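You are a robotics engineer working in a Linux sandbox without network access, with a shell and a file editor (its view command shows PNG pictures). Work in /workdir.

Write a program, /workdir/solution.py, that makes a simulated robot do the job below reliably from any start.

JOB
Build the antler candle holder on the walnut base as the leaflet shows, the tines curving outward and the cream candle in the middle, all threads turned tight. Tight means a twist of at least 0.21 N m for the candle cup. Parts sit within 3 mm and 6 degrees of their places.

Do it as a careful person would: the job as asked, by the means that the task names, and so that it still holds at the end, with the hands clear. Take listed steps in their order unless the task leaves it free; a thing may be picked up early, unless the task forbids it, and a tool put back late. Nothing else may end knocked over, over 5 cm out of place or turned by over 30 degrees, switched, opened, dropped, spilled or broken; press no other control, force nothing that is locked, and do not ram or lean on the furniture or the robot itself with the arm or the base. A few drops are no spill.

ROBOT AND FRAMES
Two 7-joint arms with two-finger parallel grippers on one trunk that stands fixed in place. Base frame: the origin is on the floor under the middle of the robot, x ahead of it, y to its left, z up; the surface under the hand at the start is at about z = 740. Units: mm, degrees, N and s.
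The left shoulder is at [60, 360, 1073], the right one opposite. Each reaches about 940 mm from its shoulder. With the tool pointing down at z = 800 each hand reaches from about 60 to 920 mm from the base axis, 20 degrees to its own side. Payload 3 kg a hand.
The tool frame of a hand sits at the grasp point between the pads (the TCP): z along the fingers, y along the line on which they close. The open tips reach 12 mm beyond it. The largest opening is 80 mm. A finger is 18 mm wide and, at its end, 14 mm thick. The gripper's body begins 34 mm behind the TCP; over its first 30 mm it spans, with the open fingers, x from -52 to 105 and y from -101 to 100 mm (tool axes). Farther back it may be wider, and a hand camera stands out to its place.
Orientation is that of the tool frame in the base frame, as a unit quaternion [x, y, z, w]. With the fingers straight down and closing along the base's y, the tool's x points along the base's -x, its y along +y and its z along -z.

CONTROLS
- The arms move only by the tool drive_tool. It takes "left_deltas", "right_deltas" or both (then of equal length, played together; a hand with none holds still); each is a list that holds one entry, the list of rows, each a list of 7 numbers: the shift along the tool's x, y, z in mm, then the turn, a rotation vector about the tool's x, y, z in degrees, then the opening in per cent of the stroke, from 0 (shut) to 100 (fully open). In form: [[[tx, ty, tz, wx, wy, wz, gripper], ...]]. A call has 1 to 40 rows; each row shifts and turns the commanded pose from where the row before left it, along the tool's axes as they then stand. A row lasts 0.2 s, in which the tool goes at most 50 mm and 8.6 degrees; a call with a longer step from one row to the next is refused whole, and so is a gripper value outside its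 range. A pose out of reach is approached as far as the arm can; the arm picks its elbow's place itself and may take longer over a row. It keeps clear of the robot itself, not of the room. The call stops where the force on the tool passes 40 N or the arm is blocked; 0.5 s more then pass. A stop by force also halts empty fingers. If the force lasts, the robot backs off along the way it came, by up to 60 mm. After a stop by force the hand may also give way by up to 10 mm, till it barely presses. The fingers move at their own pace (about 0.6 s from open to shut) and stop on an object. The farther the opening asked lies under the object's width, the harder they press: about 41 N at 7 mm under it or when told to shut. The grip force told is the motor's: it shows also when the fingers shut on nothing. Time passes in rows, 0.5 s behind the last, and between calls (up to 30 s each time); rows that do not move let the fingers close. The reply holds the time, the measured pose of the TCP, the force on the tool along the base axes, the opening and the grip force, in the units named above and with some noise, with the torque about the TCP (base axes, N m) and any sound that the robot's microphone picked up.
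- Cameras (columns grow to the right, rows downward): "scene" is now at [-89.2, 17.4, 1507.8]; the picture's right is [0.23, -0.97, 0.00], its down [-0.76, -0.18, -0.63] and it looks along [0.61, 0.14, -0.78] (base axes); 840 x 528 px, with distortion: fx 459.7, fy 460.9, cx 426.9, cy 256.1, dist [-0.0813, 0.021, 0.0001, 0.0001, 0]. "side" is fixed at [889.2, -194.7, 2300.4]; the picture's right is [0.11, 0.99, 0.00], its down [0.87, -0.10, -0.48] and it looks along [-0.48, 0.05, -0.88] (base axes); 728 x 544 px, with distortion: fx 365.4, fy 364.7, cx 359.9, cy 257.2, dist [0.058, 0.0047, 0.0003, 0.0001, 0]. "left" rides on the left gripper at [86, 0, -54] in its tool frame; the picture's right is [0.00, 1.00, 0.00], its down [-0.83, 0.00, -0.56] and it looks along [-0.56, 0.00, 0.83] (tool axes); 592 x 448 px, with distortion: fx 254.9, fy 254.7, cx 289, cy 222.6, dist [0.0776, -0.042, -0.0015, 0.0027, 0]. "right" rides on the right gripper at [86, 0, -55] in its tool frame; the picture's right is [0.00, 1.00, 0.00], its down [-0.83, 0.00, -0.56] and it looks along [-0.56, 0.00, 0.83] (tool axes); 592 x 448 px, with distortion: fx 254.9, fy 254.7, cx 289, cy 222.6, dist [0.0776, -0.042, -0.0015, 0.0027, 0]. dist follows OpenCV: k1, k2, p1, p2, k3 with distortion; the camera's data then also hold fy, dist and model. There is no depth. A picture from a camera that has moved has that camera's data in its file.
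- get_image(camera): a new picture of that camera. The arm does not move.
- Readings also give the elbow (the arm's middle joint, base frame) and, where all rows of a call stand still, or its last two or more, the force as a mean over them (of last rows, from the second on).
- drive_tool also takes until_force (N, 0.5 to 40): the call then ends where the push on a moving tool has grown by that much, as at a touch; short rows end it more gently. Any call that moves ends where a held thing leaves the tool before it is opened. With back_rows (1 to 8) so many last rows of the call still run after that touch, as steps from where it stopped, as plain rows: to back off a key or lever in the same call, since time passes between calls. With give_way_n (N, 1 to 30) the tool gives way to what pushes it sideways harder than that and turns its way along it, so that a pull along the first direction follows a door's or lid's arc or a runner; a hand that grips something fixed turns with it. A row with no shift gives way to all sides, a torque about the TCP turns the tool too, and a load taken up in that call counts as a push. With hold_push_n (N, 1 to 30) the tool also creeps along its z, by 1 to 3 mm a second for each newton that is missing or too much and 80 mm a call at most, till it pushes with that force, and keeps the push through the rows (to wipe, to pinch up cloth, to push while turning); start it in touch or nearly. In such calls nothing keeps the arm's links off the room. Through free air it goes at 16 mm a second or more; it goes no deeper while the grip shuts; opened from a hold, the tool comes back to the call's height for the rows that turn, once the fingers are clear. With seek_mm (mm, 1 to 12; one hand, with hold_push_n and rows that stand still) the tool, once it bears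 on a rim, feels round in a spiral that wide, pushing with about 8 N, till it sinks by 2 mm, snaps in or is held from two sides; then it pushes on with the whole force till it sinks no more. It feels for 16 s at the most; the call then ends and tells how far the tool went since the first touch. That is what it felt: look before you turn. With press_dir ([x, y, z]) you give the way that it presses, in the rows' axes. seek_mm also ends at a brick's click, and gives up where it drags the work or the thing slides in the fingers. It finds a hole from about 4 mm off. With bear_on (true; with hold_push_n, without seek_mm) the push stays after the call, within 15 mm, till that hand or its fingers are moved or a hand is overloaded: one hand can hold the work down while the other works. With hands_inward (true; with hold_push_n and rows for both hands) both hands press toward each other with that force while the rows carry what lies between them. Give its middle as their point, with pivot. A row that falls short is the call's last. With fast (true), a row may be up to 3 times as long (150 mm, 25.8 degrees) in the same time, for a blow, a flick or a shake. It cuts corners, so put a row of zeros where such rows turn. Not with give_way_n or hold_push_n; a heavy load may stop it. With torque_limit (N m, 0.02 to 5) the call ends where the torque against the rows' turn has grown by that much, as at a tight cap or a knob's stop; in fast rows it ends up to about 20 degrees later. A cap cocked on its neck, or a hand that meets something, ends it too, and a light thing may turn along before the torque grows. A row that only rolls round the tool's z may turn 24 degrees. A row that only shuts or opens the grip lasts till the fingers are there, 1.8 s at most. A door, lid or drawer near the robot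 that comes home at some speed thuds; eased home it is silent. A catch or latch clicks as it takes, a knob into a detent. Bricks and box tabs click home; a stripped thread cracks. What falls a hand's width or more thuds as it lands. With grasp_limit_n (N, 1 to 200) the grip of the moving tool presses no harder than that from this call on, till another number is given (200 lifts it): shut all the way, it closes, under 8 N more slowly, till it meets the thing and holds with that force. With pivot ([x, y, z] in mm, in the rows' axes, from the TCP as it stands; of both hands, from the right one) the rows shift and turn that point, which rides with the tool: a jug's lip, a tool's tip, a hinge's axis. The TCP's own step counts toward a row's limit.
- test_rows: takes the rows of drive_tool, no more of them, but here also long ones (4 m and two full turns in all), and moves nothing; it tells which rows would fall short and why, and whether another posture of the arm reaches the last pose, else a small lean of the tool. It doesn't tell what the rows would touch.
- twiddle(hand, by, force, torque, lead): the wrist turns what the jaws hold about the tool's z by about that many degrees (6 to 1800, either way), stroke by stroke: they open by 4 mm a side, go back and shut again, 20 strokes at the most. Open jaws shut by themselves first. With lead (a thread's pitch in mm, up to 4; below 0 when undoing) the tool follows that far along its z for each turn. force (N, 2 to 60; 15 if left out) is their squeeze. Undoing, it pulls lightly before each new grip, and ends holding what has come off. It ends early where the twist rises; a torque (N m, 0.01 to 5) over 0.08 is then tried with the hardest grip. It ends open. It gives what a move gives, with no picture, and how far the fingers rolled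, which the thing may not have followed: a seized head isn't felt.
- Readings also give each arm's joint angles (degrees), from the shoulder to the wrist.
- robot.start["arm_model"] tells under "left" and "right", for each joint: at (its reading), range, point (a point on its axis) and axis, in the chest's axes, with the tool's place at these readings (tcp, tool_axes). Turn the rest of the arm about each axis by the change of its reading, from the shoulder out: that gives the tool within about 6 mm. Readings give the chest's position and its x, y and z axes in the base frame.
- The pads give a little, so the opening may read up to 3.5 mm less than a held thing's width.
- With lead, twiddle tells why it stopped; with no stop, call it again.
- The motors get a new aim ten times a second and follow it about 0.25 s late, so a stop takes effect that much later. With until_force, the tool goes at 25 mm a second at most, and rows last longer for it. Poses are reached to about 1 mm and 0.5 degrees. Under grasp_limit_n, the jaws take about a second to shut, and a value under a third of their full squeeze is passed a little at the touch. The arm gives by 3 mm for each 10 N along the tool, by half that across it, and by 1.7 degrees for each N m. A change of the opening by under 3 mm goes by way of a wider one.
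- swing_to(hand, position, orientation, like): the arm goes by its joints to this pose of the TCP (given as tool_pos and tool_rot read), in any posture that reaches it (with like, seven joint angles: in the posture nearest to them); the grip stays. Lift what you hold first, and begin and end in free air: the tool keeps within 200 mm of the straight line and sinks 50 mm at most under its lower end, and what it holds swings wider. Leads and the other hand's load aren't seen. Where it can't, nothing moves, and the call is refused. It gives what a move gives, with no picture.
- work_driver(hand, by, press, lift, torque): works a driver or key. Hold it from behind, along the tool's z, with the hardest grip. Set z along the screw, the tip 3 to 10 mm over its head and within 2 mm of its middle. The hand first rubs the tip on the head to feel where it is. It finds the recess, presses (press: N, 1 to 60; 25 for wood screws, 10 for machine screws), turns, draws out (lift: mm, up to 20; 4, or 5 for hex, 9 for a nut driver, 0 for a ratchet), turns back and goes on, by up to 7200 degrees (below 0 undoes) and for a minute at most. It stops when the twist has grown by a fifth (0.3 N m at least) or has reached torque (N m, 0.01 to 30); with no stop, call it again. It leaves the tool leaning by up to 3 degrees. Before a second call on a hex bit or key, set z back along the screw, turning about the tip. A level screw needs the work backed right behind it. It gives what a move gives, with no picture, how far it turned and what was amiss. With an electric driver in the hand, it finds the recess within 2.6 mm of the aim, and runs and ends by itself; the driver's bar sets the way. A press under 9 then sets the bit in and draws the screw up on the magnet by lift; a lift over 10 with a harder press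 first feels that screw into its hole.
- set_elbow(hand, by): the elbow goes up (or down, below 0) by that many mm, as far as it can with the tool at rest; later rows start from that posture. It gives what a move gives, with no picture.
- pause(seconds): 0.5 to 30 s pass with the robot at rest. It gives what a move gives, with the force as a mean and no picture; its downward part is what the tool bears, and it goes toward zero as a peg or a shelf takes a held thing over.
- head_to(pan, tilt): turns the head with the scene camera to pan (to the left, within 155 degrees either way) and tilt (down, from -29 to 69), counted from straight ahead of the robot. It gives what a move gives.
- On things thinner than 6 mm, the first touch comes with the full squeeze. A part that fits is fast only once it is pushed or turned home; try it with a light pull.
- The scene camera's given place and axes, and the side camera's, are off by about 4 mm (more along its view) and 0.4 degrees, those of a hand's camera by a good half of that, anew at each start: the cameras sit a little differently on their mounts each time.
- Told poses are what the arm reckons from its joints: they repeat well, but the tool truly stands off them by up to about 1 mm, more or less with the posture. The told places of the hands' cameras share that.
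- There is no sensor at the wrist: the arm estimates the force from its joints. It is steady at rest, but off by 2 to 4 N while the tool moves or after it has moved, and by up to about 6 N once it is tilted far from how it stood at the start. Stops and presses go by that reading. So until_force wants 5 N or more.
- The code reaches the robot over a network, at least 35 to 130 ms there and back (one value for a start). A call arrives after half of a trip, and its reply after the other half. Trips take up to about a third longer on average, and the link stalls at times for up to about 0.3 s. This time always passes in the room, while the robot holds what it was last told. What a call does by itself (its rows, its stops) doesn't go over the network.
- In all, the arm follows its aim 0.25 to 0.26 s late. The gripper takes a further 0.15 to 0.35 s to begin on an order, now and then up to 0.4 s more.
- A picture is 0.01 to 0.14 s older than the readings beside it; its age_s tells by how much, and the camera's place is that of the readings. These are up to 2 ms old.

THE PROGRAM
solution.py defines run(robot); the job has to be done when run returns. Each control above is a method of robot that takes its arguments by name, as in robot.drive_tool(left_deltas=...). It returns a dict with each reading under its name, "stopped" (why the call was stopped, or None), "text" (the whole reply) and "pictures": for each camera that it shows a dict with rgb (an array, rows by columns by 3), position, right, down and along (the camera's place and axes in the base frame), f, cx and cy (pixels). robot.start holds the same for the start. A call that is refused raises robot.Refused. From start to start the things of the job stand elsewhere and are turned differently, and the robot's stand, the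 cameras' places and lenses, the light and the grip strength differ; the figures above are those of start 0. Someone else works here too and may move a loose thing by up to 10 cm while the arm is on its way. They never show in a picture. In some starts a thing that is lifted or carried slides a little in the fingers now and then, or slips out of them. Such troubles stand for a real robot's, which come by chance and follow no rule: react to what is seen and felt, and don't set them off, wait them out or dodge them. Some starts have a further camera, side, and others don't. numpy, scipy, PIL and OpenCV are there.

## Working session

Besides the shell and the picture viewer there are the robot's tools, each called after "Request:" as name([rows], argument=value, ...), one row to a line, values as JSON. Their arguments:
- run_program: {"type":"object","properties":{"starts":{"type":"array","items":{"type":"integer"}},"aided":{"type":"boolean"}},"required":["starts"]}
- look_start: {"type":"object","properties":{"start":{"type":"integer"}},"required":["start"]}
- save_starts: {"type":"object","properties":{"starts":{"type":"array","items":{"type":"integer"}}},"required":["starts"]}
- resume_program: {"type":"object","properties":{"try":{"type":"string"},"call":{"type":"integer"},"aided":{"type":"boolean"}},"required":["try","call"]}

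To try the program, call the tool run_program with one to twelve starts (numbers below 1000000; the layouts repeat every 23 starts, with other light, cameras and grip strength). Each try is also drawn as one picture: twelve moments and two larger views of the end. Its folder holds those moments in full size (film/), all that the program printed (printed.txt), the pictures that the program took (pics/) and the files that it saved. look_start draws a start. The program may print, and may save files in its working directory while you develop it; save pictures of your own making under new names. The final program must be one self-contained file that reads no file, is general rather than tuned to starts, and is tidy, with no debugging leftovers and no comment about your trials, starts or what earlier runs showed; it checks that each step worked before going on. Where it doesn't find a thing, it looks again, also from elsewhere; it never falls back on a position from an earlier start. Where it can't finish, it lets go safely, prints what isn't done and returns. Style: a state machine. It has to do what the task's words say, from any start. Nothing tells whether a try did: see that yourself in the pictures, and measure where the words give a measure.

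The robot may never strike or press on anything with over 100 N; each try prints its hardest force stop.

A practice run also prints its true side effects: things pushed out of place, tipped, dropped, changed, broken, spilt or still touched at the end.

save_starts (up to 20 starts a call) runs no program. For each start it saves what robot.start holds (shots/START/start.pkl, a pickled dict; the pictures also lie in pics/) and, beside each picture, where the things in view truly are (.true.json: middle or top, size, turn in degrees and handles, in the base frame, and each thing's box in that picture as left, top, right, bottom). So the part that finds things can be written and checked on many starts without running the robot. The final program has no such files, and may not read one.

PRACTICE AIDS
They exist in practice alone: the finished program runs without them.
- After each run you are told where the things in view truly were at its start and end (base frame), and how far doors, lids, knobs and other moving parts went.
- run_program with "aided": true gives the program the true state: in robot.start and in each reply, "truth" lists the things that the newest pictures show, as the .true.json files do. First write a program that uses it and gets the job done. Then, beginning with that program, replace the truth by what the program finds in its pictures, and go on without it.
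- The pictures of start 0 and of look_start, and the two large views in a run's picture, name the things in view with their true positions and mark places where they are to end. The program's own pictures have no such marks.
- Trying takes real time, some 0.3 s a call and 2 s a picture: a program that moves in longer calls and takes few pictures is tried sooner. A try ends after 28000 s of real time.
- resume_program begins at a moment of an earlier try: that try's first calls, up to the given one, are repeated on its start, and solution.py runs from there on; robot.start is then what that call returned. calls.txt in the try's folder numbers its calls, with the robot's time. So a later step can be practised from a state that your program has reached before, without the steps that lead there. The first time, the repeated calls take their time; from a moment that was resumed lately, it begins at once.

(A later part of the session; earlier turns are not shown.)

```bash
cd /workdir; cat dev/src/a_head.py dev/src/g_job.py
```

```text
"""Builds the antler candle holder on the walnut base, in the leaflet's order.

The left arm assembles. The right arm brings parts that are out of the left arm's reach and
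hands it the tines, which lie flat and have to be stood up. Everything is found with the two
hand cameras by fitting simple models of the parts to the pictures. The state machine is the
class Job at the end of the file.

Units are mm, degrees and N. A pose is a 4 x 4 matrix.
"""
import enum
import functools
import itertools
from dataclasses import dataclass
from typing import NamedTuple

import cv2
import numpy as np
from numpy.linalg import inv, norm
from scipy import ndimage
from scipy.optimize import least_squares
from scipy.spatial import ConvexHull, cKDTree
from scipy.spatial.transform import Rotation

# ----------------------------------------------------------------------------- geometry

X, Y, Z = np.eye(3)
TABLE = 740.0


def shift(offset):
    pose = np.eye(4)
    pose[:3, 3] = offset
    return pose


def turn(vector):
    """The pose that turns about a vector by as many degrees as the vector is long."""
    pose = np.eye(4)
    pose[:3, :3] = cv2.Rodrigues(np.radians(np.asarray(vector, float)))[0]
    return pose


def turn_of(pose):
    return Rotation.from_matrix(pose[:3, :3]).as_rotvec(degrees=True)


def unit(vector):
    return vector / np.sqrt((vector * vector).sum(-1, keepdims=True) + 1e-18)


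def angle(a, b):
    return np.degrees(np.arctan2(norm(np.cross(a, b)), np.dot(a, b)))


def heading(vector):
    return np.degrees(np.arctan2(vector[1], vector[0]))


def wrap(degrees):
    return (degrees + 180) % 360 - 180


def tip_over(a, b):
    """The shortest turn that takes direction a to direction b."""
    axis = np.cross(a, b)
    return turn(angle(a, b) * (unit(axis) if norm(axis) > 1e-9 else X))


def about(point, turning):
    """The same turn, made about a point."""
    return shift(point) @ turning @ shift(-np.asarray(point))


def apply(pose, points):
    return np.asarray(points) @ pose[:3, :3].T + pose[:3, 3]


def origin(pose):
    return pose[:3, 3].copy()


def ring(radius, z, count=24):
    a = np.linspace(0, 2 * np.pi, count, endpoint=False)
    return np.c_[radius * np.cos(a), radius * np.sin(a), np.full(count, float(z))]


def lathe(*profile):
    """Corners of a convex round body from its (radius, height) pairs."""
    return np.vstack([ring(radius, z) for radius, z in profile])


def board(length, width, *profile):
    """Corners of a rounded board; the profile is that of its corners, widest first."""
    half = np.array([length, width, 0]) / 2 - profile[0][0] * (X + Y)
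    return np.vstack([lathe(*profile) + half * (a, b, 0) for a in (-1, 1) for b in (-1, 1)])


def box(xs, ys, zs):
    return np.array(list(itertools.product(xs, ys, zs)), float)


def grid(xs, ys, z):
    """Points of a level grid, as an array of rows by columns by 3."""
    return np.stack([*np.meshgrid(xs, ys, indexing="ij"), np.full((len(xs), len(ys)), z)], -1)


def skin(corners, spacing=4.0):
    """Points spread over the surface of a convex body."""
    points = []
    for a, b, c in corners[ConvexHull(corners).simplices]:
        steps = np.linspace(0, 1, int(max(norm(b - a), norm(c - a)) / spacing * 1.5) + 2)
        u, v = (g.reshape(-1, 1) for g in np.meshgrid(steps, steps))
        points.append((a + u * (b - a) + v * (c - a))[(u + v).ravel() < 1.001])
    points = np.vstack(points)
    return points[np.unique(np.round(points / spacing), axis=0, return_index=True)[1]]


DOWN = turn(180 * Y)


# ----------------------------------------------------------------------------- the job

ATTEMPTS_A_STEP = 25
BASE_LEEWAY, SEAT_LEEWAY = (5, 5, 0.1, 0, 0, 4), (1, 1, 2, 0.3, 0.3, 8)
MOST_ASKEW = 3.8
# Where to try for the hole, along the tool's x and y, when a part lands on its rim.
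POKES = [(0, 0), (-1.7, 0), (1.7, 0), (0, 1.6), (0, -1.6), (-3.4, 0), (3.4, 0),
         (-1.8, 1.6), (-1.8, -1.6), (1.8, 1.6), (1.8, -1.6), (-5.1, 0), (5.1, 0), (0, 3.2), (0, -3.2)]
THREAD_PITCH, THREAD_LENGTH = 1.25, 5.6
STROKE = 216.0
FULL_TWIST, PROOF_TWIST = 0.34, 0.24


class State(enum.Enum):
    WAKE = enum.auto()
    SURVEY = enum.auto()
    CHOOSE = enum.auto()
    SEEK = enum.auto()
    NUDGE = enum.auto()
    PICK = enum.auto()
    SET_DOWN = enum.auto()
    HAND_OVER = enum.auto()
    MOUNT = enum.auto()
    SCREW = enum.auto()
    CHECK = enum.auto()
    STRAIGHTEN = enum.auto()
    RECOVER = enum.auto()
    FINISH = enum.auto()
    END = enum.auto()


DETOURS = {State.MOUNT: 0, State.HAND_OVER: 5, State.SET_DOWN: 20, State.NUDGE: 20}


class Job:
    """The state machine. Each state is the method of its name, which returns the next state."""

    def __init__(self, robot):
        self.robot = robot
        self.left, self.right = Arm(robot, "left"), Arm(robot, "right")
        self.world = World()
        self.seats = leaflet_steps()
        self.arm = self.grasp = self.purpose = None
        self.views, self.failed_poses = [], []
        self.to_inspect = {}
        self.attempts_left = ATTEMPTS_A_STEP

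    def run(self):
        state = State.WAKE
        while state is not State.END:
            try:
                state = getattr(self, state.name.lower())()
            except (Setback, self.robot.Refused) as trouble:
                print(f"{state.name}: {trouble}")
                self.attempts_left -= 1
                state = State.END if state is State.FINISH else State.RECOVER

    # ------------------------------------------------------------------------- moving

    def other(self, arm):
        return self.right if arm is self.left else self.left

    def parking(self, arm):
        if arm is self.left:
            return shift((440, self.world.edge - 170, TABLE + 260)) @ DOWN
        return shift((390, -520, TABLE + 280)) @ DOWN

    def obstacles(self, arm, without=None, other_pose=None):
        """What an arm has to avoid, with the other hand where it is or at a given pose."""
        other = self.other(arm)
        pose = other.pose if other_pose is None else other_pose
        limbs = [centre + radius * BALL for centre, radius in zip(other.posture(pose).limbs, LIMB_RADII)]
        hand = apply(pose, hand_cloud(round(other.width)))
        return Obstacles(arm, np.vstack([self.world.cloud(without), hand, *limbs]), self.world.walls)

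    def alone(self, arm, without=None):
        """What an arm has to avoid once the other one is parked."""
        return self.obstacles(arm, without, self.parking(self.other(arm)))

    def travel(self, arm, goal, opening=None):
        """Takes an arm to a pose. Empty jaws are narrowed before the way, or widened after it."""
        if opening is not None and opening < arm.opening:
            arm.jaws(opening)
        obstacles, way = self.obstacles(arm), inv(arm.aim) @ goal
        if not (norm(origin(way)) < 90 and norm(turn_of(way)) < 20 and obstacles.straight_is_free(arm.aim, goal, 5)):
            out, into, joints = obstacles.route(goal)
            if not np.allclose(out, arm.aim):
                arm.go(out)
            if joints is None:
                arm.go(into)
            else:
                arm.swing(into, joints)
        if norm(origin(arm.aim) - origin(goal)) + angle(arm.aim[:3, 0], goal[:3, 0]) > 3:
            arm.go(goal)
        if opening is not None and opening > arm.opening:
            arm.jaws(opening)

    def park(self, arm):
        if norm(origin(arm.pose) - origin(self.parking(arm))) > 15:
            self.travel(arm, self.parking(arm))

    def park_both(self):
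        for arm in sorted((self.left, self.right), key=lambda arm: -norm(origin(arm.pose - self.parking(arm)))):
            self.park(arm)

    # ------------------------------------------------------------------------- looking

    def sweep(self):
        """Takes both cameras over the table and returns each arm's snapshots."""
        edge = self.world.edge
        tour = [(overhead(430, edge - 410), overhead(430, edge - 830)),
                (overhead(680, edge - 410), overhead(680, edge - 830)),
                (overhead(680, edge - 170), overhead(680, edge - 620)),
                (overhead(780, edge - 45, -90), overhead(430, edge - 620)),
                (overhead(520, edge - 45, -90),)]
        snapshots = {self.left: [], self.right: []}
        for stop in tour:
            goals = dict(zip(snapshots, stop))
            for arm, goal in goals.items():
                while arm.strain(goal) > 6 and goal[0, 3] > 400:
                    goal[0, 3] -= 10
            if stop is tour[0] and self.world.standing:
                for arm in (self.right, self.left):
                    self.travel(arm, goals[arm], OPEN)
            else:
                go_together({arm: [goal] for arm, goal in goals.items()})
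            for arm in goals:
                snapshots[arm].append(arm.snapshot())
        return snapshots

    def take_in(self, views, ways):
        """Brings what is known of the table up to date with views of all of it."""
        self.views, self.to_inspect = views, {}
        self.world.forget_moved(views)
        for kind in KIT:
            self.world.find_missing(kind, views, ways)
        self.world.map_clutter(views)

    def close_views(self, arm, point, count):
        """Yields views of a place, each from another side, with the arm going from one to the next."""
        self.park(self.other(arm))
        obstacles, eyes = self.obstacles(arm), []
        poses = [facing(point, distance, yaw, lean) for distance in (210, 270)
                 for yaw in range(0, 360, 30) for lean in (15, -10)]

        def cost(pose):
            sameness = sum(max(0, 120 - norm(origin(pose @ CAMERA_MOUNT) - eye)) for eye in eyes)
            return norm(origin(pose) - point) / 30 + norm(turn_of(inv(arm.pose) @ pose)) / 40 + sameness / 10

        for _ in range(count):
            pose, _ = cheapest([(cost(pose), pose) for pose in poses], lambda pose: obstacles.cost([(pose, OPEN)]))
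            if pose is None:
                return
            self.travel(arm, pose, OPEN)
            eyes.append(origin(pose @ CAMERA_MOUNT))
            yield arm.look()

    def look_for(self, kind, point, arm):
        """Looks at a place from close by; tells whether a part of this kind was found there."""
        views = []
        for view in self.close_views(arm, point, 3):
            views.append(view)
            if self.world.find_missing(kind, views, fallen_rests if len(views) < 3 else odd_rests, point):
                return True
        return False

    def find_base(self, view, pivot, extra=()):
        """Measures the base afresh; it may have turned about the point last worked at."""
        base, trials = self.world.base, []
        for yaw in (0, 4, -4, 8, -8, 13, -13, 19, -19):
            trial = base.moved(about(pivot, turn(yaw * Z)))
            others = ([t for t in self.world.standing if t is not base] + list(extra)
                      + [part.moved(trial.pose) for part in self.world.built])
            trials.append((fit(trial, [view], BASE_LEEWAY, others, reach=10.0), trial))
            if trials[-1][0] > 0.6:
                break
        agreement, trial = max(trials, key=lambda pair: pair[0])
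        if agreement < 0.42:
            raise Setback("the base is not where it was")
        base.pose = shift((TABLE - trial.pose[2, 3]) * Z) @ trial.pose

    def see_mounted(self, view):
        """How well a view bears out the part that was mounted last, and how that part sits."""
        world, part = self.world, self.world.built[-1]
        self.find_base(view, origin(world.base.pose @ part.pose))
        place = world.base.pose @ part.pose
        others = [thing for thing in world.things if not np.allclose(thing.pose, place)]
        yaws = (0, 8, -8, 16, -16, 26, -26) if part.kind is TINE else [0]
        return best_fit([Thing(part.kind, place @ turn(yaw * Z), part.sunk) for yaw in yaws],
                        [view], SEAT_LEEWAY, others, frame=place)

    def gauge(self, arm, view):
        """Sees whether the held part has slid in the fingers, and by how much."""
        if abs(arm.width - arm.held_width) > 5:
            raise Setback(f"the {arm.held.kind.name} has turned in the fingers")
        expected = arm.held.moved(view.tool)
        slides = [expected.moved(shift(slide * Z)) for slide in (0, -6, 6, -12)]
        agreement, part = best_fit(slides, [view], (1, 1, 3, 0.5, 0.5, 0), frame=view.tool, reach=7.0, doubt=0.15)
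        if agreement > 0.4 and norm(part.heart - expected.heart) > 3:
            arm.held = part.moved(inv(view.tool))

    # ------------------------------------------------------------------------- choosing

    def distrust(self, grasp):
        """The extra cost of a grasp that is like those that went wrong."""
        return 8 * sum(np.allclose(grasp.pose, pose, atol=(0.3, 0.3, 0.3, 15)) for pose in self.failed_poses)

    def best_mounting(self, held, opening):
        """The best pose of the left tool for putting a held part in the next seat, and its cost."""
        seat, obstacles = self.seats[0], self.alone(self.left)
        return cheapest(mounting_poses(seat, self.world.base, held),
                        lambda pose: obstacles.cost(mounting_stations(seat, held, pose, opening)))

    def best_of(self, ways):
        """The best (arm, purpose, grasp) and its cost, of ways given as (arm, purpose, grasps)."""
        obstacles, room = functools.cache(self.alone), functools.cache(self.world.room)

        def cost(option):
            arm, purpose, grasp = option
            if arm.strain(grasp.pose) == np.inf or (total := grasp.flaw) == np.inf:
                return np.inf
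            total += obstacles(arm, grasp.thing).cost(grasp.stations) + self.distrust(grasp)
            if total < np.inf and purpose is State.MOUNT and grasp.thing.kind is TINE:
                total += self.best_mounting(Thing(TINE, inv(grasp.hold)), grasp.opening)[1]
            if total < np.inf and purpose is State.SET_DOWN and grasp.play == TIGHT_PLAY:
                before, after = (room(grasp.thing)(t.cloud).min() for t in (grasp.thing, grasp.squared(grasp.pose)))
                total += max(0, min(before, 0) - after)
            return total

        return cheapest([(own + DETOURS[purpose], (arm, purpose, grasp))
                         for arm, purpose, grasps in ways for own, grasp in grasps], cost)

    def arms_near(self, thing):
        return [arm for arm in (self.left, self.right) if norm(thing.heart - arm.shoulder) < 980]

    def relays(self, things, cramped):
        """The ways to take one of these things in order to set it down elsewhere."""
        for thing in things:
            grasps = [*plain_grasps(thing), *(cramped_grasps(thing, self.world) if cramped else ())]
            yield from ((arm, State.SET_DOWN, grasps) for arm in self.arms_near(thing))

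    def ways_to(self, things):
        """Yields the ways to get one of these things on its way: the simple ones, then last resorts."""
< truncated lines 364-388 >
...             for spot, room in self.world.free_spots(55 if held.kind is TINE else 45)]
        options = [(cost + unrest + norm(turn_of(inv(arm.load.pose) @ rest.pose)) / 60,
                    Grasp(rest.moved(shift(spot * (1, 1, 0))), inv(held.pose), arm.width))
                   for cost, spot in sorted(spots, key=lambda pair: pair[0])[:200:8] for unrest, rest in rests]

        def cost(grasp):
            total = own.cost(grasp.stations) + self.distrust(grasp)
            if total < np.inf:
                total += min(30, cheapest(next_grasps(grasp.thing), lambda take: takers.cost(take.stations), 3)[1])
            return total

        return cheapest(options, cost, 12)[0]

    def best_meeting(self):
        """Where the right hand holds its tine out, and the grasp with which the left one takes it."""
        takes = [(cost + self.best_mounting(Thing(TINE, inv(grasp.hold)), grasp.opening)[1], grasp)
                 for cost, grasp in tine_takes(self.right.held)]
        offers = [shift(place) @ turn(yaw * Z) @ turn(-tilt * Y) @ DOWN
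                  for place in box((480, 560, 640), (-120, -40, 40), TABLE + np.array([130, 190, 250]))
                  for yaw in (90, 65, 45) for tilt in (60, 45)]
        tine, rights = self.right.held.pose, self.alone(self.right)

        def cost(option):
            offer, take = option
            total = rights.cost([(offer, 40), (offer @ shift(-70 * Z), 40)])
            if total < np.inf:
                stations = [(offer @ tine @ take.hold @ shift(-back * Z), take.opening) for back in (0, 25, LOOK_BACK)]
                total += self.obstacles(self.left, other_pose=offer).cost(stations)
            return total

        return cheapest([(own + 0.01 * norm(origin(offer) - origin(self.right.pose)) + self.right.strain(offer)
                          + self.left.strain(offer @ tine @ take.hold), (offer, take))
                         for offer in offers for own, take in takes], cost, 20)[0]

    # ------------------------------------------------------------------------- the states

    def wake(self):
        """Finds the table's limits, calibrates the cameras and takes the first look round."""
        first = self.left.snapshot()
        self.left.calibrate([first])
        self.world.chart([self.left.develop(first)])
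        views = []
        for arm, snapshots in self.sweep().items():
            arm.calibrate(snapshots)
            views += [arm.develop(snapshot) for snapshot in snapshots]
        self.world.chart(views)
        self.take_in(views, usual_rests)
        return State.CHOOSE

    def survey(self):
        """Looks over the whole table again."""
        self.park_both()
        views = [arm.develop(snapshot) for arm, snapshots in self.sweep().items() for snapshot in snapshots]
        self.take_in(views, fallen_rests)
        return State.CHOOSE

    def choose(self):
        """Decides which part is taken next, by which arm and how."""
        if not self.seats or self.attempts_left <= 0:
            return State.FINISH
        if not self.views:
            return State.SURVEY
        self.attempts_left -= 1
        for ways, most in self.ways_to(self.world.of_kind(self.seats[0].kind)):
            choice, cost = self.best_of(ways)
            if cost < most:
                self.arm, self.purpose, self.grasp = choice
                return State.NUDGE if self.purpose is State.NUDGE else State.PICK
        return State.SEEK

    def seek(self):
        """Takes a close look where a part seems out of reach, or where a missing one may be."""
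        world, kind = self.world, self.seats[0].kind
        if kind not in self.to_inspect:
            suspects = [thing for confidence, thing in world.suspects(kind, self.views, odd_rests)
                        if confidence > 0.25 and world.is_new(thing)]
            self.to_inspect[kind] = suspects[:2] + world.of_kind(kind) + suspects[2:]
        if self.to_inspect[kind]:
            thing, *later = self.to_inspect[kind]
            self.to_inspect[kind] = [other for other in later if norm(other.heart - thing.heart) > 45]
            world.standing = [other for other in world.standing if other is not thing]
            self.look_for(kind, thing.heart, self.left if thing.heart[1] > 0 else self.right)
            return State.CHOOSE
        self.attempts_left -= 3
        raise Setback(f"no {kind.name} is to be had")

    def reach_for(self, grasp, confidence):
        """Looks at the chosen part from close by and feels the fingers down to it."""
        arm, thing = self.arm, grasp.thing
        self.failed_poses.append(grasp.pose)
        self.park(self.other(arm))
        self.travel(arm, shift(grasp.back) @ grasp.pose, max(grasp.opening, 30.0))
        if locate(thing, [arm.look()], FLAT_LEEWAY, self.world.besides(thing)) < confidence:
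            self.world.standing.remove(thing)
            raise Setback(f"the {thing.kind.name} is not where it was")
        arm.opening = grasp.opening
        arm.go(shift(0.8 * grasp.back) @ grasp.pose)
        if arm.feel(origin(grasp.pose) - origin(arm.pose), force=9.0, pace=5.0) > 4:
            raise Setback(f"the fingers met something on the way to the {thing.kind.name}")

    def nudge(self):
        """Pushes a part that can't be gripped where it is to where there is more room."""
        arm, nudge, kind = self.arm, self.grasp, self.grasp.thing.kind
        self.reach_for(nudge, confidence=0.35)
        self.world.standing.remove(nudge.thing)
        arm.feel(nudge.way, force=9.0, pace=5.0)
        arm.go(shift(nudge.back - 3 * unit(nudge.way)) @ arm.aim)
        if not self.look_for(kind, nudge.thing.heart + 0.7 * nudge.way, arm):
            raise Setback(f"the {kind.name} is not where it was pushed")
        return State.CHOOSE

    def pick(self):
        """Grips the chosen part and lifts it."""
        arm, grasp = self.arm, self.grasp
        self.reach_for(grasp, confidence=0.45)
        arm.grip(grasp.squared(arm.pose), grasp.width, gently=grasp.play == TIGHT_PLAY)
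        self.world.standing.remove(grasp.thing)
        lift = [shift((CANDLE_DEPTH + 4) * Z) @ arm.aim] if grasp.thing.sunk > -np.inf else []
        arm.go(*lift, shift(grasp.back) @ arm.aim)
        self.failed_poses.pop()
        return self.purpose

    def set_down(self):
        """Leaves the held part on a free place of the table."""
        arm = self.left if self.left.held else self.right
        kind, grasp = arm.held.kind, self.best_place(arm)
        if grasp is None:
            raise Setback(f"there is no free place for the {kind.name}")
        self.failed_poses.append(grasp.pose)
        self.park(self.other(arm))
        self.travel(arm, shift((80 if kind is TINE else 50) * Z) @ grasp.pose)
        arm.feel(origin(grasp.pose - arm.pose) - Z, force=6.0, pace=3.0)
        arm.let_go(min(OPEN, grasp.opening))
        arm.go(shift(grasp.back) @ arm.aim)
        self.failed_poses.pop()
        if not self.look_for(kind, grasp.thing.heart, arm):
            raise Setback(f"the {kind.name} is not where it was left")
        return State.CHOOSE

    def hand_over(self):
        """The right hand holds its tine up and the left one takes it by the tip."""
        left, right = self.left, self.right
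        meeting = self.best_meeting()
        if meeting is None:
            raise Setback("the hands have no room to meet")
        offer, take = meeting
        self.travel(right, offer)
        tine = right.load
        fingers = [apply(right.pose, piece) for piece in hand_pieces(right.width)[1:]]
        obstacles, views = self.obstacles(left), []
        ready = tine.pose @ take.hold @ shift(-LOOK_BACK * Z)
        aside, _ = cheapest([(0.1 * abs(abs(spin) - 90) + 5 * pose[:3, 0] @ -offer[:3, 2], pose)
                             for spin in (90, -90, 60, -60) for pose in [ready @ turn(spin * Z)]],
                            lambda pose: obstacles.cost([(pose, OPEN)]))
        for pose in ([] if aside is None else [aside]) + [ready]:
            self.travel(left, pose, OPEN)
            view = left.look()
            eye = origin(view.pose)
            view.open = view.open_past([p for p in fingers if norm(p.mean(0) - eye) < norm(origin(offer) - eye)])
            views.insert(0, view)
        slips = ([shift(slide * X) for slide in (0, 5, -5, 10)] + [turn(pivot * Y) for pivot in (-10, 10, -25, -45)]
                 + [turn(roll * X) for roll in (30, -30, 60, -60, 90, -90)])
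        agreement, seen = best_fit([right.held.moved(right.pose @ slip) for slip in slips], views,
                                   (3, 3, 3, 0.5, 3, 2), frame=right.pose, reach=8.0, slack=0.4)
        if agreement < 0.22:
            raise Setback("the tine has shifted in the right hand")
        if norm(seen.cloud - tine.cloud, axis=1).max() > 12:
            right.held = seen.moved(inv(right.pose))
            raise Setback("the tine has turned in the right hand")
        goal = seen.pose @ take.hold
        left.jaws(take.opening)
        left.settle(goal @ shift(-40 * Z))
        if left.feel(origin(goal) - origin(left.pose), force=9.0, pace=5.0) > 3:
            raise Setback("the left hand met something on the way to the tine")
        left.grip(seen, take.width)
        right.let_go(40)
        right.go(right.aim @ shift(-70 * Z))
        return State.MOUNT

    def mount(self):
        """Lines the held part up with its seat and feels it in."""
        arm, seat = self.left, self.seats[0]
        self.park(self.right)
        opening = min(OPEN, arm.width + 14)
        goal, _ = self.best_mounting(arm.held, opening)
        if goal is None:
            raise Setback(f"the seat of the {seat.kind.name} is out of reach")
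        place = inv(self.world.base.pose) @ goal @ arm.held.pose
        self.travel(arm, shift((seat.depth + 25) * Z) @ goal)
        view = arm.look()
        self.gauge(arm, view)
        self.find_base(view, self.world.base.heart, [arm.load])
        goal = self.world.base.pose @ place @ inv(arm.held.pose)
        stop = THREAD_LENGTH if seat.kind is CUP else drop_height(seat, arm.held)
        force, pace = (6.0, 1.5) if seat.kind is TINE else (8.0, 3.0)
        for poke in POKES:
            aside = unit(goal[:2, :2].T).T @ poke
            arm.settle(shift((*aside, seat.depth + 5)) @ goal)
            arm.feel((stop - seat.depth - 8) * Z, force, pace)
            entered = seat.depth - (arm.pose - goal)[2, 3]
            if entered > np.clip(0.6 * (seat.depth - stop), 3, 10):
                break
            arm.go(shift((max(0, entered) + 4) * Z) @ arm.aim)
        else:
            raise Setback(f"the {seat.kind.name} does not find its seat")
        if seat.kind is CUP:
            return State.SCREW
        if seat.kind is not CROWN:
            arm.feel((goal - arm.pose)[2, 3] * Z - 7 * Z, force=18.0, pace=3.0)
            if abs(arm.pose - goal)[2, 3] > 5:
                raise Setback(f"the {seat.kind.name} does not go home")
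        arm.let_go(opening)
        return State.CHECK

    def screw(self):
        """Runs the cup down with a light grip, which slips at the bottom, and then tightens it."""
        arm = self.left
        opening = arm.width + 11
        arm.let_go(opening)
        first = arm.roll_range.mean() - STROKE / 2
        arm.roll_by(first - arm.roll)
        for stroke in range(1, 14):
            arm.jaws(0.0, grasp_limit_n=LIGHT_GRIP)
            if abs(arm.width - CUP.width) > 4:
                raise Setback("the cup is not on its stud")
            arm.roll_by(STROKE, lead=THREAD_PITCH)
            arm.jaws(opening)
            if stroke * STROKE < 360 * THREAD_LENGTH / THREAD_PITCH + 90:
                arm.roll_by(-STROKE)
                continue
            arm.roll_by(-STROKE / 2)
            arm.tighten(FULL_TWIST)
            if arm.tighten(PROOF_TWIST):
                return State.CHECK
            arm.roll_by(first - arm.roll, lead=3 * THREAD_PITCH)
        raise Setback("the cup does not come tight")

    def check(self):
        """Backs off and sees that the part is in its seat."""
        arm, world, seat = self.left, self.world, self.seats[0]
        last_hold = arm.aim
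        arm.go(last_hold @ shift(-45 * Z))
        world.built.append(Thing(seat.kind, seat.pose, seat.depth if seat.kind in (RED, CREAM) else 0.0))
        try:
            agreement, seen = self.see_mounted(arm.look())
            if agreement < 0.5:
                for view in self.close_views(arm, seen.heart, 1):
                    agreement, seen = max((agreement, seen), self.see_mounted(view), key=lambda pair: pair[0])
        finally:
            part = world.built.pop()
        if agreement < 0.3:
            raise Setback(f"the {seat.kind.name} is not in its seat")
        place = world.base.pose @ seat.pose
        askew = heading((inv(place) @ seen.pose)[:3, 0])
        if seat.kind is TINE and abs(askew) > MOST_ASKEW and self.attempts_left > 0:
            self.grasp = Grasp(Thing(TINE, place @ turn(askew * Z)), inv(place) @ last_hold, arm.held_width, 14)
            return State.STRAIGHTEN
        world.built.append(part)
        self.seats.pop(0)
        self.attempts_left = ATTEMPTS_A_STEP
        return State.CHOOSE

    def straighten(self):
        """Turns a tine in its hole till it curves straight outward."""
        arm, grasp = self.left, self.grasp
        self.attempts_left -= 4
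        self.travel(arm, grasp.pose @ shift(-70 * Z), grasp.opening)
        arm.settle(grasp.pose @ shift(-45 * Z))
        arm.feel(origin(grasp.pose - arm.pose))
        arm.grip(grasp.thing, grasp.width)
        arm.go(self.world.base.pose @ self.seats[0].pose @ grasp.hold)
        arm.let_go(grasp.opening)
        return State.CHECK

    def recover(self):
        """Gets the hands clear and empty after a setback; the table is then looked over afresh."""
        if self.attempts_left < -3:
            return State.FINISH
        self.views = []
        for arm in sorted((self.left, self.right), key=lambda arm: arm.way_out is None):
            obstacles = self.obstacles(arm)
            if arm.way_out is not None:
                arm.go(shift(arm.way_out - origin(arm.aim)) @ arm.aim)
            elif obstacles.gap(arm.aim, arm.width, True) + 5 < obstacles.gap(shift(45 * Z) @ arm.aim, arm.width, True):
                arm.go(shift(45 * Z) @ arm.aim)
        return State.SET_DOWN if self.left.held or self.right.held else State.CHOOSE

    def finish(self):
        """Tells what is not done, lowers what is still held and takes the hands clear."""
        print("Not done: " + ", ".join(seat.kind.name for seat in self.seats) if self.seats else "All done.")
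        for arm in (self.right, self.left):
            if arm.held:
                arm.feel((TABLE - arm.pose[2, 3]) * Z)
                arm.let_go(min(OPEN, arm.width + 20))
        self.park_both()
        return State.END


def run(robot):
    Job(robot).run()
```

```bash
cd /workdir; grep -n "def ways_to" dev/src/g_job.py; sed -n 232,275p dev/src/g_job.py; cat dev/src/f_plan.py
```

```text
244:    def ways_to(self, things):
        return cheapest([(own + DETOURS[purpose], (arm, purpose, grasp))
                         for arm, purpose, grasps in ways for own, grasp in grasps], cost)

    def arms_near(self, thing):
        return [arm for arm in (self.left, self.right) if norm(thing.heart - arm.shoulder) < 980]

    def relays(self, things, cramped):
        """The ways to take one of these things in order to set it down elsewhere."""
        for thing in things:
            grasps = [*plain_grasps(thing), *(cramped_grasps(thing, self.world) if cramped else ())]
            yield from ((arm, State.SET_DOWN, grasps) for arm in self.arms_near(thing))

    def ways_to(self, things):
        """Yields the ways to get one of these things on its way: the simple ones, then last resorts."""
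        ways = [(self.left, State.MOUNT, list(mounting_grasps(thing))) for thing in things]
        ways += [(self.right, State.HAND_OVER, offering_grasps(thing)) for thing in things]
        yield [*ways, *self.relays(things, cramped=False)], DETOURS[State.SET_DOWN] + 14
        ways += self.relays(things, cramped=True)
        yield ways, DETOURS[State.SET_DOWN] + 20
        for thing in things:
            for push in nudges(thing, self.world):
                yield [(arm, State.NUDGE, push) for arm in self.arms_near(thing)], np.inf
        yield ways, np.inf
        for thing in things:
            neighbours = [other for other in self.world.standing if other.kind in GRIP_HEIGHTS
                          and other not in things and norm(other.heart - thing.heart) < 230]
            for other in sorted(neighbours, key=lambda other: norm(other.heart - thing.heart) - 2 * other.heart[2]):
                yield self.relays([other], cramped=True), np.inf

    def best_place(self, arm):
        """The grasp with which to leave the held part on the table, so that it can go on from there."""
        held = arm.held
        taker, next_grasps = ((self.right, offering_grasps) if held.kind is TINE
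                              else (self.left, mounting_grasps))
        rests = list(resting_poses(held))
        handy = np.array([450, self.world.edge - 540, TABLE])
        own, takers = self.alone(arm), self.alone(taker)
        spots = [(0.02 * norm(spot - handy) + 0.15 * max(0, 90 - room), spot)
                 for spot, room in self.world.free_spots(55 if held.kind is TINE else 45)]
        options = [(cost + unrest + norm(turn_of(inv(arm.load.pose) @ rest.pose)) / 60,
                    Grasp(rest.moved(shift(spot * (1, 1, 0))), inv(held.pose), arm.width))
                   for cost, spot in sorted(spots, key=lambda pair: pair[0])[:200:8] for unrest, rest in rests]

        def cost(grasp):


# ----------------------------------------------------------------------------- planning

LOOK_BACK = 55.0
TIP_CLEARANCE, TIGHT_PLAY, PAN_FLOOR = 1.5, 7.0, 3.0
LEANS = (0, 15, -15, 30, -28, 45, -42, 58)
GRIP_HEIGHTS = {CROWN: [17], SLEEVE: [25], PAN: [10], CUP: [26], RED: [60], CREAM: [60],
                TINE: [11, 24, 38, 52, -9]}
MOST_SKEW = {CROWN: 15, SLEEVE: 26, PAN: 3, CUP: 16, RED: 7, CREAM: 7, TINE: 72}
TAKE_HEIGHT, MOST_LEAN = 50.0, 58.0


@dataclass(eq=False)
class Seat:
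    """Where a part ends, in the walnut base's frame, and how far it slides in to get there."""

    kind: Kind
    pose: np.ndarray
    depth: float


def leaflet_steps():
    """The leaflet's steps in order. Within a step the middle comes last, as it stands highest."""
    def on_studs(kinds, height, depth):
        return [Seat(kind, shift(stud + (height - STUDS[0, 2]) * Z), depth) for kind, stud in zip(kinds, STUDS)]

    return ([Seat(CROWN, shift(40 * Z), 73)] + on_studs([SLEEVE] * 3, 40, 47)
            + on_studs([PAN] * 3, 74, 13) + on_studs([CUP] * 3, 76.5, 10.5)
            + [Seat(TINE, shift(hole) @ turn(90 * np.sign(hole[1]) * Z), PEG_LENGTH) for hole in HOLES]
            + on_studs([RED, RED, CREAM], 90.5, 18))


@dataclass(eq=False)
class Grasp:
    """A way to take a thing.

    hold is the tool's pose in the thing's frame, width what the jaws will read, play how much
    wider than needed they come, and short how far the TCP stays off the thing's axis.
    """

    thing: Thing
    hold: np.ndarray
    width: float
    play: float = 16.0
    short: tuple = (0.0, 0.0, 0.0)

    @property
    def back(self):
        """The way from the grasp to the pose that the hand looks and comes from."""
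        _, across, ahead = (self.thing.pose @ self.hold)[:3, :3].T
        return LOOK_BACK * unit(Z - across[2] * across - 0.5 * ahead)

    def opening(self):
        own = apply(inv(self.hold), self.thing.kind.cloud) + self.short
        back = self.back @ (self.thing.pose @ self.hold)[:3, :3]
        own = np.vstack([own - share * back for share in (0, 0.1, 0.2)])
        between = own[(abs(own[:, 0]) < 11) & (own[:, 2] < 12)]
        return max(self.width, 2 * abs(between[:, 1]).max(initial=0)) + self.play

    @property
    def pose(self):
        """The tool's pose, raised as far as the fingertips need to clear the table."""
        pose = self.thing.pose @ self.hold @ shift(np.negative(self.short))
        tips = apply(pose, hand_corners(round(self.opening))[:16 * len(FINGER_BOXES)])
        return shift(max(0, TABLE + TIP_CLEARANCE - tips[:, 2].min()) * Z) @ pose

    @property
    def stations(self):
        pose, back = self.pose, self.back
        return [(shift(share * back) @ pose, self.opening) for share in (0, 1, 0.3, 0.6)]

    def squared(self, tool):
        """The thing as it will lie once the jaws of a tool at this pose have lined it up."""
        middle, across = origin(self.thing.pose @ self.hold), tool[:3, 1]
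        axis = self.thing.axis
        if self.thing.kind is TINE:
            axis = (self.thing.pose @ tine_section(origin(self.hold)[2])[0])[:3, 2]
        return self.thing.moved(shift((origin(tool) - middle) @ across * across)
                                @ about(middle, tip_over(axis, axis - axis @ across * across)))

    @property
    def flaw(self):
        """The cost of a thing that lies off the pads' middle; infinite if it can't be gripped."""
        pose = self.pose
        x, y, z = origin(inv(pose) @ self.thing.pose @ self.hold)
        if (abs(x) > 7 or abs(y) > 3 or z > 9 or self.opening > OPEN
                or gap_to(BODY_BOXES, pose, self.thing.cloud, 2.0) < 2):
            return np.inf
        cost = 0.6 * max(0, abs(x) - 3) + 0.8 * max(0, z - 5)
        if self.thing.kind is TINE:
            ends = apply(inv(pose) @ self.thing.pose, TINE.corners)[:, 0]
            return cost if min(ends.max(), -ends.min()) > 20 * abs(self.hold[2, 1]) - 2 else np.inf
        return cost + 0.5 * max(0, angle(self.hold[:3, 2], -Z) - MOST_LEAN)


@dataclass(eq=False)
class Nudge:
    """A way to push a thing along a vector with a fingertip; it is planned like a grasp."""

    thing: Thing
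    start: np.ndarray
    opening: float
    way: np.ndarray

    @property
    def pose(self):
        """The tool's pose before the push; start has it counted from the thing's heart."""
        return shift(self.thing.heart * (1, 1, 0)) @ self.start

    @property
    def back(self):
        return LOOK_BACK * unit(Z - 0.5 * self.start[:3, 2])

    @property
    def stations(self):
        offsets = [0 * Z, self.back, self.back / 2, self.way + self.back,
                   *np.linspace(self.way, 0 * Z, int(norm(self.way) / 15) + 1, endpoint=False)]
        return ((shift(offset) @ self.pose, self.opening) for offset in offsets)

    @property
    def flaw(self):
        """Infinite if the hand would come down on the thing."""
        boxes = hand_boxes(self.opening) if self.opening else BODY_BOXES
        return 0.0 if gap_to(boxes, self.pose, self.thing.cloud, 1.0) > 0 else np.inf


def sections(thing, heights=None):
    """Yields (cost, pose, width) for the cross-sections at which a thing may be gripped."""
    for rank, height in enumerate(heights or GRIP_HEIGHTS[thing.kind]):
        section, radius = tine_section(height) if thing.kind is TINE else (shift(height * Z), thing.kind.width / 2)
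        yield 0.4 * rank ** 2, thing.pose @ section, 2 * radius


def plain_grasps(thing, heights=None, leans=LEANS):
    """Yields (cost, grasp) for the ways to close level jaws squarely across a thing's axis."""
    for cost, section, width in sections(thing, heights):
        axis = section[:3, 2]
        for yaw in range(0, 360, 15) if abs(axis[2]) > 0.99 else heading(axis) + np.array([0, 180]):
            for lean, play in itertools.product(leans, (16, 8)):
                pose = shift(origin(section)) @ turn(yaw * Z) @ DOWN @ turn(lean * Y)
                yield cost + 0.1 * abs(lean) + (16 - play) / 4, Grasp(thing, inv(thing.pose) @ pose, width, play)


@functools.cache
def slanted_tools():
    """Orientations of the tool of any yaw that lean and tilt sideways as well, evenly spread."""
    shares = (np.arange(40000)[:, None] * (0.819173, 0.671044, 0.549700)) % 1
    tools = np.tile(np.eye(4), (len(shares), 1, 1))
    tools[:, :3, :3] = Rotation.from_euler("ZXY", shares * (360, 76, 104) - (0, 38, 41), degrees=True).as_matrix()
    return DOWN @ tools


def cramped_grasps(thing, world):
    """Yields (cost, grasp) for grasps with the jaws askew or just the fingertips, for tight spots."""
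    tools, clear = slanted_tools(), world.sieve(thing)
    shorts = np.resize([(0, 0, 0), (0, 0, 6), (4, 0, 3), (-4, 0, 3), (0, 0, 3)], (len(tools), 3))
    for cost, section, width in sections(thing):
        skews = np.degrees(np.arcsin(abs(tools[:, :3, 1] @ section[:3, 2]).clip(0, 1))) / MOST_SKEW[thing.kind]
        costs = cost + 3 + 10 * (1 + tools[:, 2, 2]) + 14 * skews ** 2
        poses = shift(origin(section) + 2 * Z) @ tools
        poses[:, :3, 3] -= np.einsum("nij,nj->ni", tools[:, :3, :3], shorts)
        place = inv(thing.pose) @ shift(origin(section))
        for i in itertools.islice((i for i in clear(poses) if skews[i] < 1), 1000):
            yield costs[i], Grasp(thing, place @ tools[i], width, TIGHT_PLAY, shorts[i])


def tightness(thing, low_room, high_room):
    """A rough measure of how much room and reach a hand lacks for the best plain grasp of a thing."""
    lacks = []
    for _, section, width in itertools.islice(sections(thing), 4):
        axis, middle = section[:3, 2], origin(section)
        across = ring(1, 0) if abs(axis[2]) > 0.9 else unit(np.cross(axis, Z))[None]
        sides = np.stack([across, -across])
        fingers = (14 - low_room(middle + (width / 2 + 12) * sides)).clip(0).max(0)
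        body = (40 - high_room(middle + np.vstack([40 * sides, 85 * sides]))).clip(0).max(0)
        beyond = norm((middle - SHOULDERS)[:, :2], axis=1).min() - 720
        lacks.append((2 * fingers + body).min() + 0.4 * max(0, beyond))
    return min(lacks)


def pushed(thing, handle, direction, room):
    """Yields (way, thing) as a point of a thing is pushed on, till it jams or has turned far."""
    points, turned = thing.cloud[::9], 0.0
    least = np.minimum(room(points), 0)

    def motion(step):
        return shift((*step[:2], 0)) @ about(handle, turn(step[2] * Z))

    def misses(step):
        moved = apply(motion(step), points)
        return np.r_[0.02 * (moved - points).ravel(), step[:2] - 10 * direction[:2],
                     np.minimum(room(moved) - least, 0)]

    for length in range(10, 130, 10):
        step = least_squares(misses, np.zeros(3), ftol=1e-3).x
        turned += step[2]
        if step[:2] @ direction[:2] < 7 or abs(turned) > 45 or room(handle) < 8:
            return
        thing, points, handle = thing.moved(motion(step)), apply(motion(step), points), apply(motion(step), handle)
        yield length * direction, thing


def handles(thing):
    """Yields (point, direction, floor) for the places at which fingertips can push a thing.

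    A pan is taken along from its middle, with the fingertips inside its rim.
    """
    cloud = thing.cloud * (1, 1, 0)
    for direction in ring(1, 0):
        if thing.kind is PAN and thing.axis[2] > 0:
            yield origin(thing.pose) * (1, 1, 0), direction, PAN_FLOOR
            continue
        beside = (cloud - cloud.mean(0)) @ np.cross(Z, direction)
        for offset in np.arange(beside.min() + 5, beside.max(), 12) if thing.kind is TINE else [0]:
            lane = cloud[abs(beside - offset) < 13]
            point = lane[np.argmin(lane @ direction)]
            if angle(cloud[norm(cloud - point, axis=1) < 14].mean(0) - point, direction) < 50:
                yield point + (offset - beside[np.argmin(norm(cloud - point, axis=1))]) * np.cross(Z, direction), direction, 0.0


@functools.cache
def tiptoes(opening):
    """The slanted tools with their lowest fingertip just over the origin, and points of their fingertips."""
    tools = slanted_tools()
    if opening:
        tools = tools[abs(tools[:, 2, 1]) > 0.25]
    corners = hand_corners(opening)[:16 * len(FINGER_BOXES)]
    ends = corners[corners[:, 2] > 0]
    points = np.vstack([corners] + [ends - back * Z for back in range(2, 19, 2)]) @ tools[:, :3, :3].swapaxes(1, 2)
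    lowest = points[..., 2:].min(1, keepdims=True)
    toes = np.mean(points * (1, 1, 0), 1, where=points[..., 2:] < lowest + 5.5, keepdims=True)
    toes += (lowest - TIP_CLEARANCE) * Z
    tools = tools.copy()
    tools[:, :3, 3] = -toes[:, 0]
    fits = (tools[:, 2, :3] @ BODY_EDGES.T).min(1) + tools[:, 2, 3] > 3
    return tools[fits], np.float32(points - toes)[fits]


def pushers(thing, handle, way, floor, clear):
    """Yields (cost, nudge) for the ways to push along a vector with a fingertip behind a handle."""
    top = thing.cloud[:, 2].max() - TABLE
    if thing.kind is TINE:
        top = 0.7 * (thing.cloud[norm((thing.cloud - handle)[:, :2], axis=1) < 16, 2].max() - TABLE)
    for opening in (0, OPEN):
        tools, points = tiptoes(opening)
        leads = np.max(points @ np.float32(unit(way)), 1, where=points[..., 2] < top - floor, initial=0)
        poses = shift(handle + (TABLE + floor) * Z) @ tools
        poses[:, :3, 3] -= np.outer(np.minimum(0, leads - 17) if floor else leads + 1.5, unit(way))
        kept = clear(poses)
        for i in kept[clear(shift(way) @ poses[kept])][:700]:
            yield (8 * (1 + tools[i, 2, 2]) + 0.3 * leads[i] + opening / 30,
                   Nudge(thing, shift(thing.heart * (-1, -1, 0)) @ poses[i], opening, way))


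def nudges(thing, world):
    """Yields lists of (cost, nudge), one for each push that leaves a thing in a better place; the best first."""
    rooms, clear = (world.room(thing), world.room(thing, 42.0)), world.sieve(thing)
    before, pushes = tightness(thing, *rooms), []
    for handle, direction, floor in handles(thing):
        if rooms[0](handle - 12 * direction) > 9:
            safe = itertools.takewhile(lambda end: end[1].heart[1] < max(world.edge - 30, thing.heart[1] - 1),
                                       pushed(thing, handle, direction, rooms[0]))
            ends = sorted((tightness(end, *rooms) + 0.1 * norm(way), norm(way)) for way, end in safe)
            pushes += [(lack, handle, (length + 3) * direction, floor)
                       for lack, length in ends[:4:3] if lack < before - 3]
    for _, *push in sorted(pushes, key=lambda push: push[0]):
        yield list(pushers(thing, *push, clear))


def tine_takes(tine):
    """Yields (cost, grasp) for the ways to take a tine from its tip, so that its peg is free."""
    section, radius = tine_section(TAKE_HEIGHT)
    for slant, spin in itertools.product((26, 16, 6), (0, 180)):
        hold = shift(origin(section)) @ turn(slant * Y) @ turn(spin * Z) @ DOWN
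        yield 0.1 * (26 - slant), Grasp(tine, hold, 2 * radius + 1, 14)


def mounting_grasps(thing):
    """The grasps with which a thing can go straight to its seat."""
    if thing.axis[2] < 0.9:
        return []
    return tine_takes(thing) if thing.kind is TINE else plain_grasps(thing, leans=[0])


def offering_grasps(thing):
    """The grasps with which a lying tine can be held out to the other hand, tip first."""
    if thing.kind is not TINE or abs(thing.axis[2]) > 0.4:
        return []
    return [(cost, grasp) for cost, grasp in plain_grasps(thing, GRIP_HEIGHTS[TINE][:1], [0])
            if grasp.pose[:3, 0] @ thing.axis < 0]


def resting_poses(held):
    """Yields (cost, thing) for the ways to leave a held part over the origin, nearly as it rests."""
    x, _, z = held.axis
    best = wrap(2 * heading((x, z))) / 2 if held.kind is TINE else heading((-z, x))
    for lean in {np.clip(best, -most, most) for most in (80, 60, 45, 30)}:
        for rest in laid(held.kind, DOWN @ turn(lean * Y) @ held.pose, range(0, 360, 30)):
            body = apply(rest.pose @ inv(held.pose), hand_corners(0)[-8 * len(BODY_BOXES):])
            lift = max(0, TABLE + 7 - body[:, 2].min())
            yield 0.4 * abs(best - lean) + lift, rest.moved(shift(lift * Z))


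def mounting_poses(seat, base, held):
    """Yields (cost, pose) for the tool's poses that put a held part in its seat."""
    for yaw in [0] if held.kind is TINE else range(0, 360, 15):
        pose = base.pose @ seat.pose @ turn(yaw * Z) @ inv(held.pose)
        yield 3 * abs(pose[:3, 0] @ base.pose[:3, 0]), pose


def drop_height(seat, held):
    """How far over its seat a part has to be let go, lest the stud meet the palm."""
    return max(0.0, seat.depth - origin(held.pose)[2] - 29)


def mounting_stations(seat, held, pose, opening):
    return [(shift(height * Z) @ pose, opening) for height in (drop_height(seat, held), seat.depth + 25)]


def overhead(x, y, yaw=0.0, height=370.0):
    """The tool's pose that puts the hand's camera over a place, looking steeply down."""
    tool = turn(yaw * Z) @ turn(15 * Y) @ DOWN
    return shift((x, y, TABLE + height) - apply(tool, origin(CAMERA_MOUNT))) @ tool


def facing(point, distance, yaw, lean):
    """The tool's pose from which the hand's camera looks straight at a point."""
    tool = turn(yaw * Z) @ DOWN @ turn(lean * Y)
    return shift(point - apply(tool @ CAMERA_MOUNT, distance * Z)) @ tool
```

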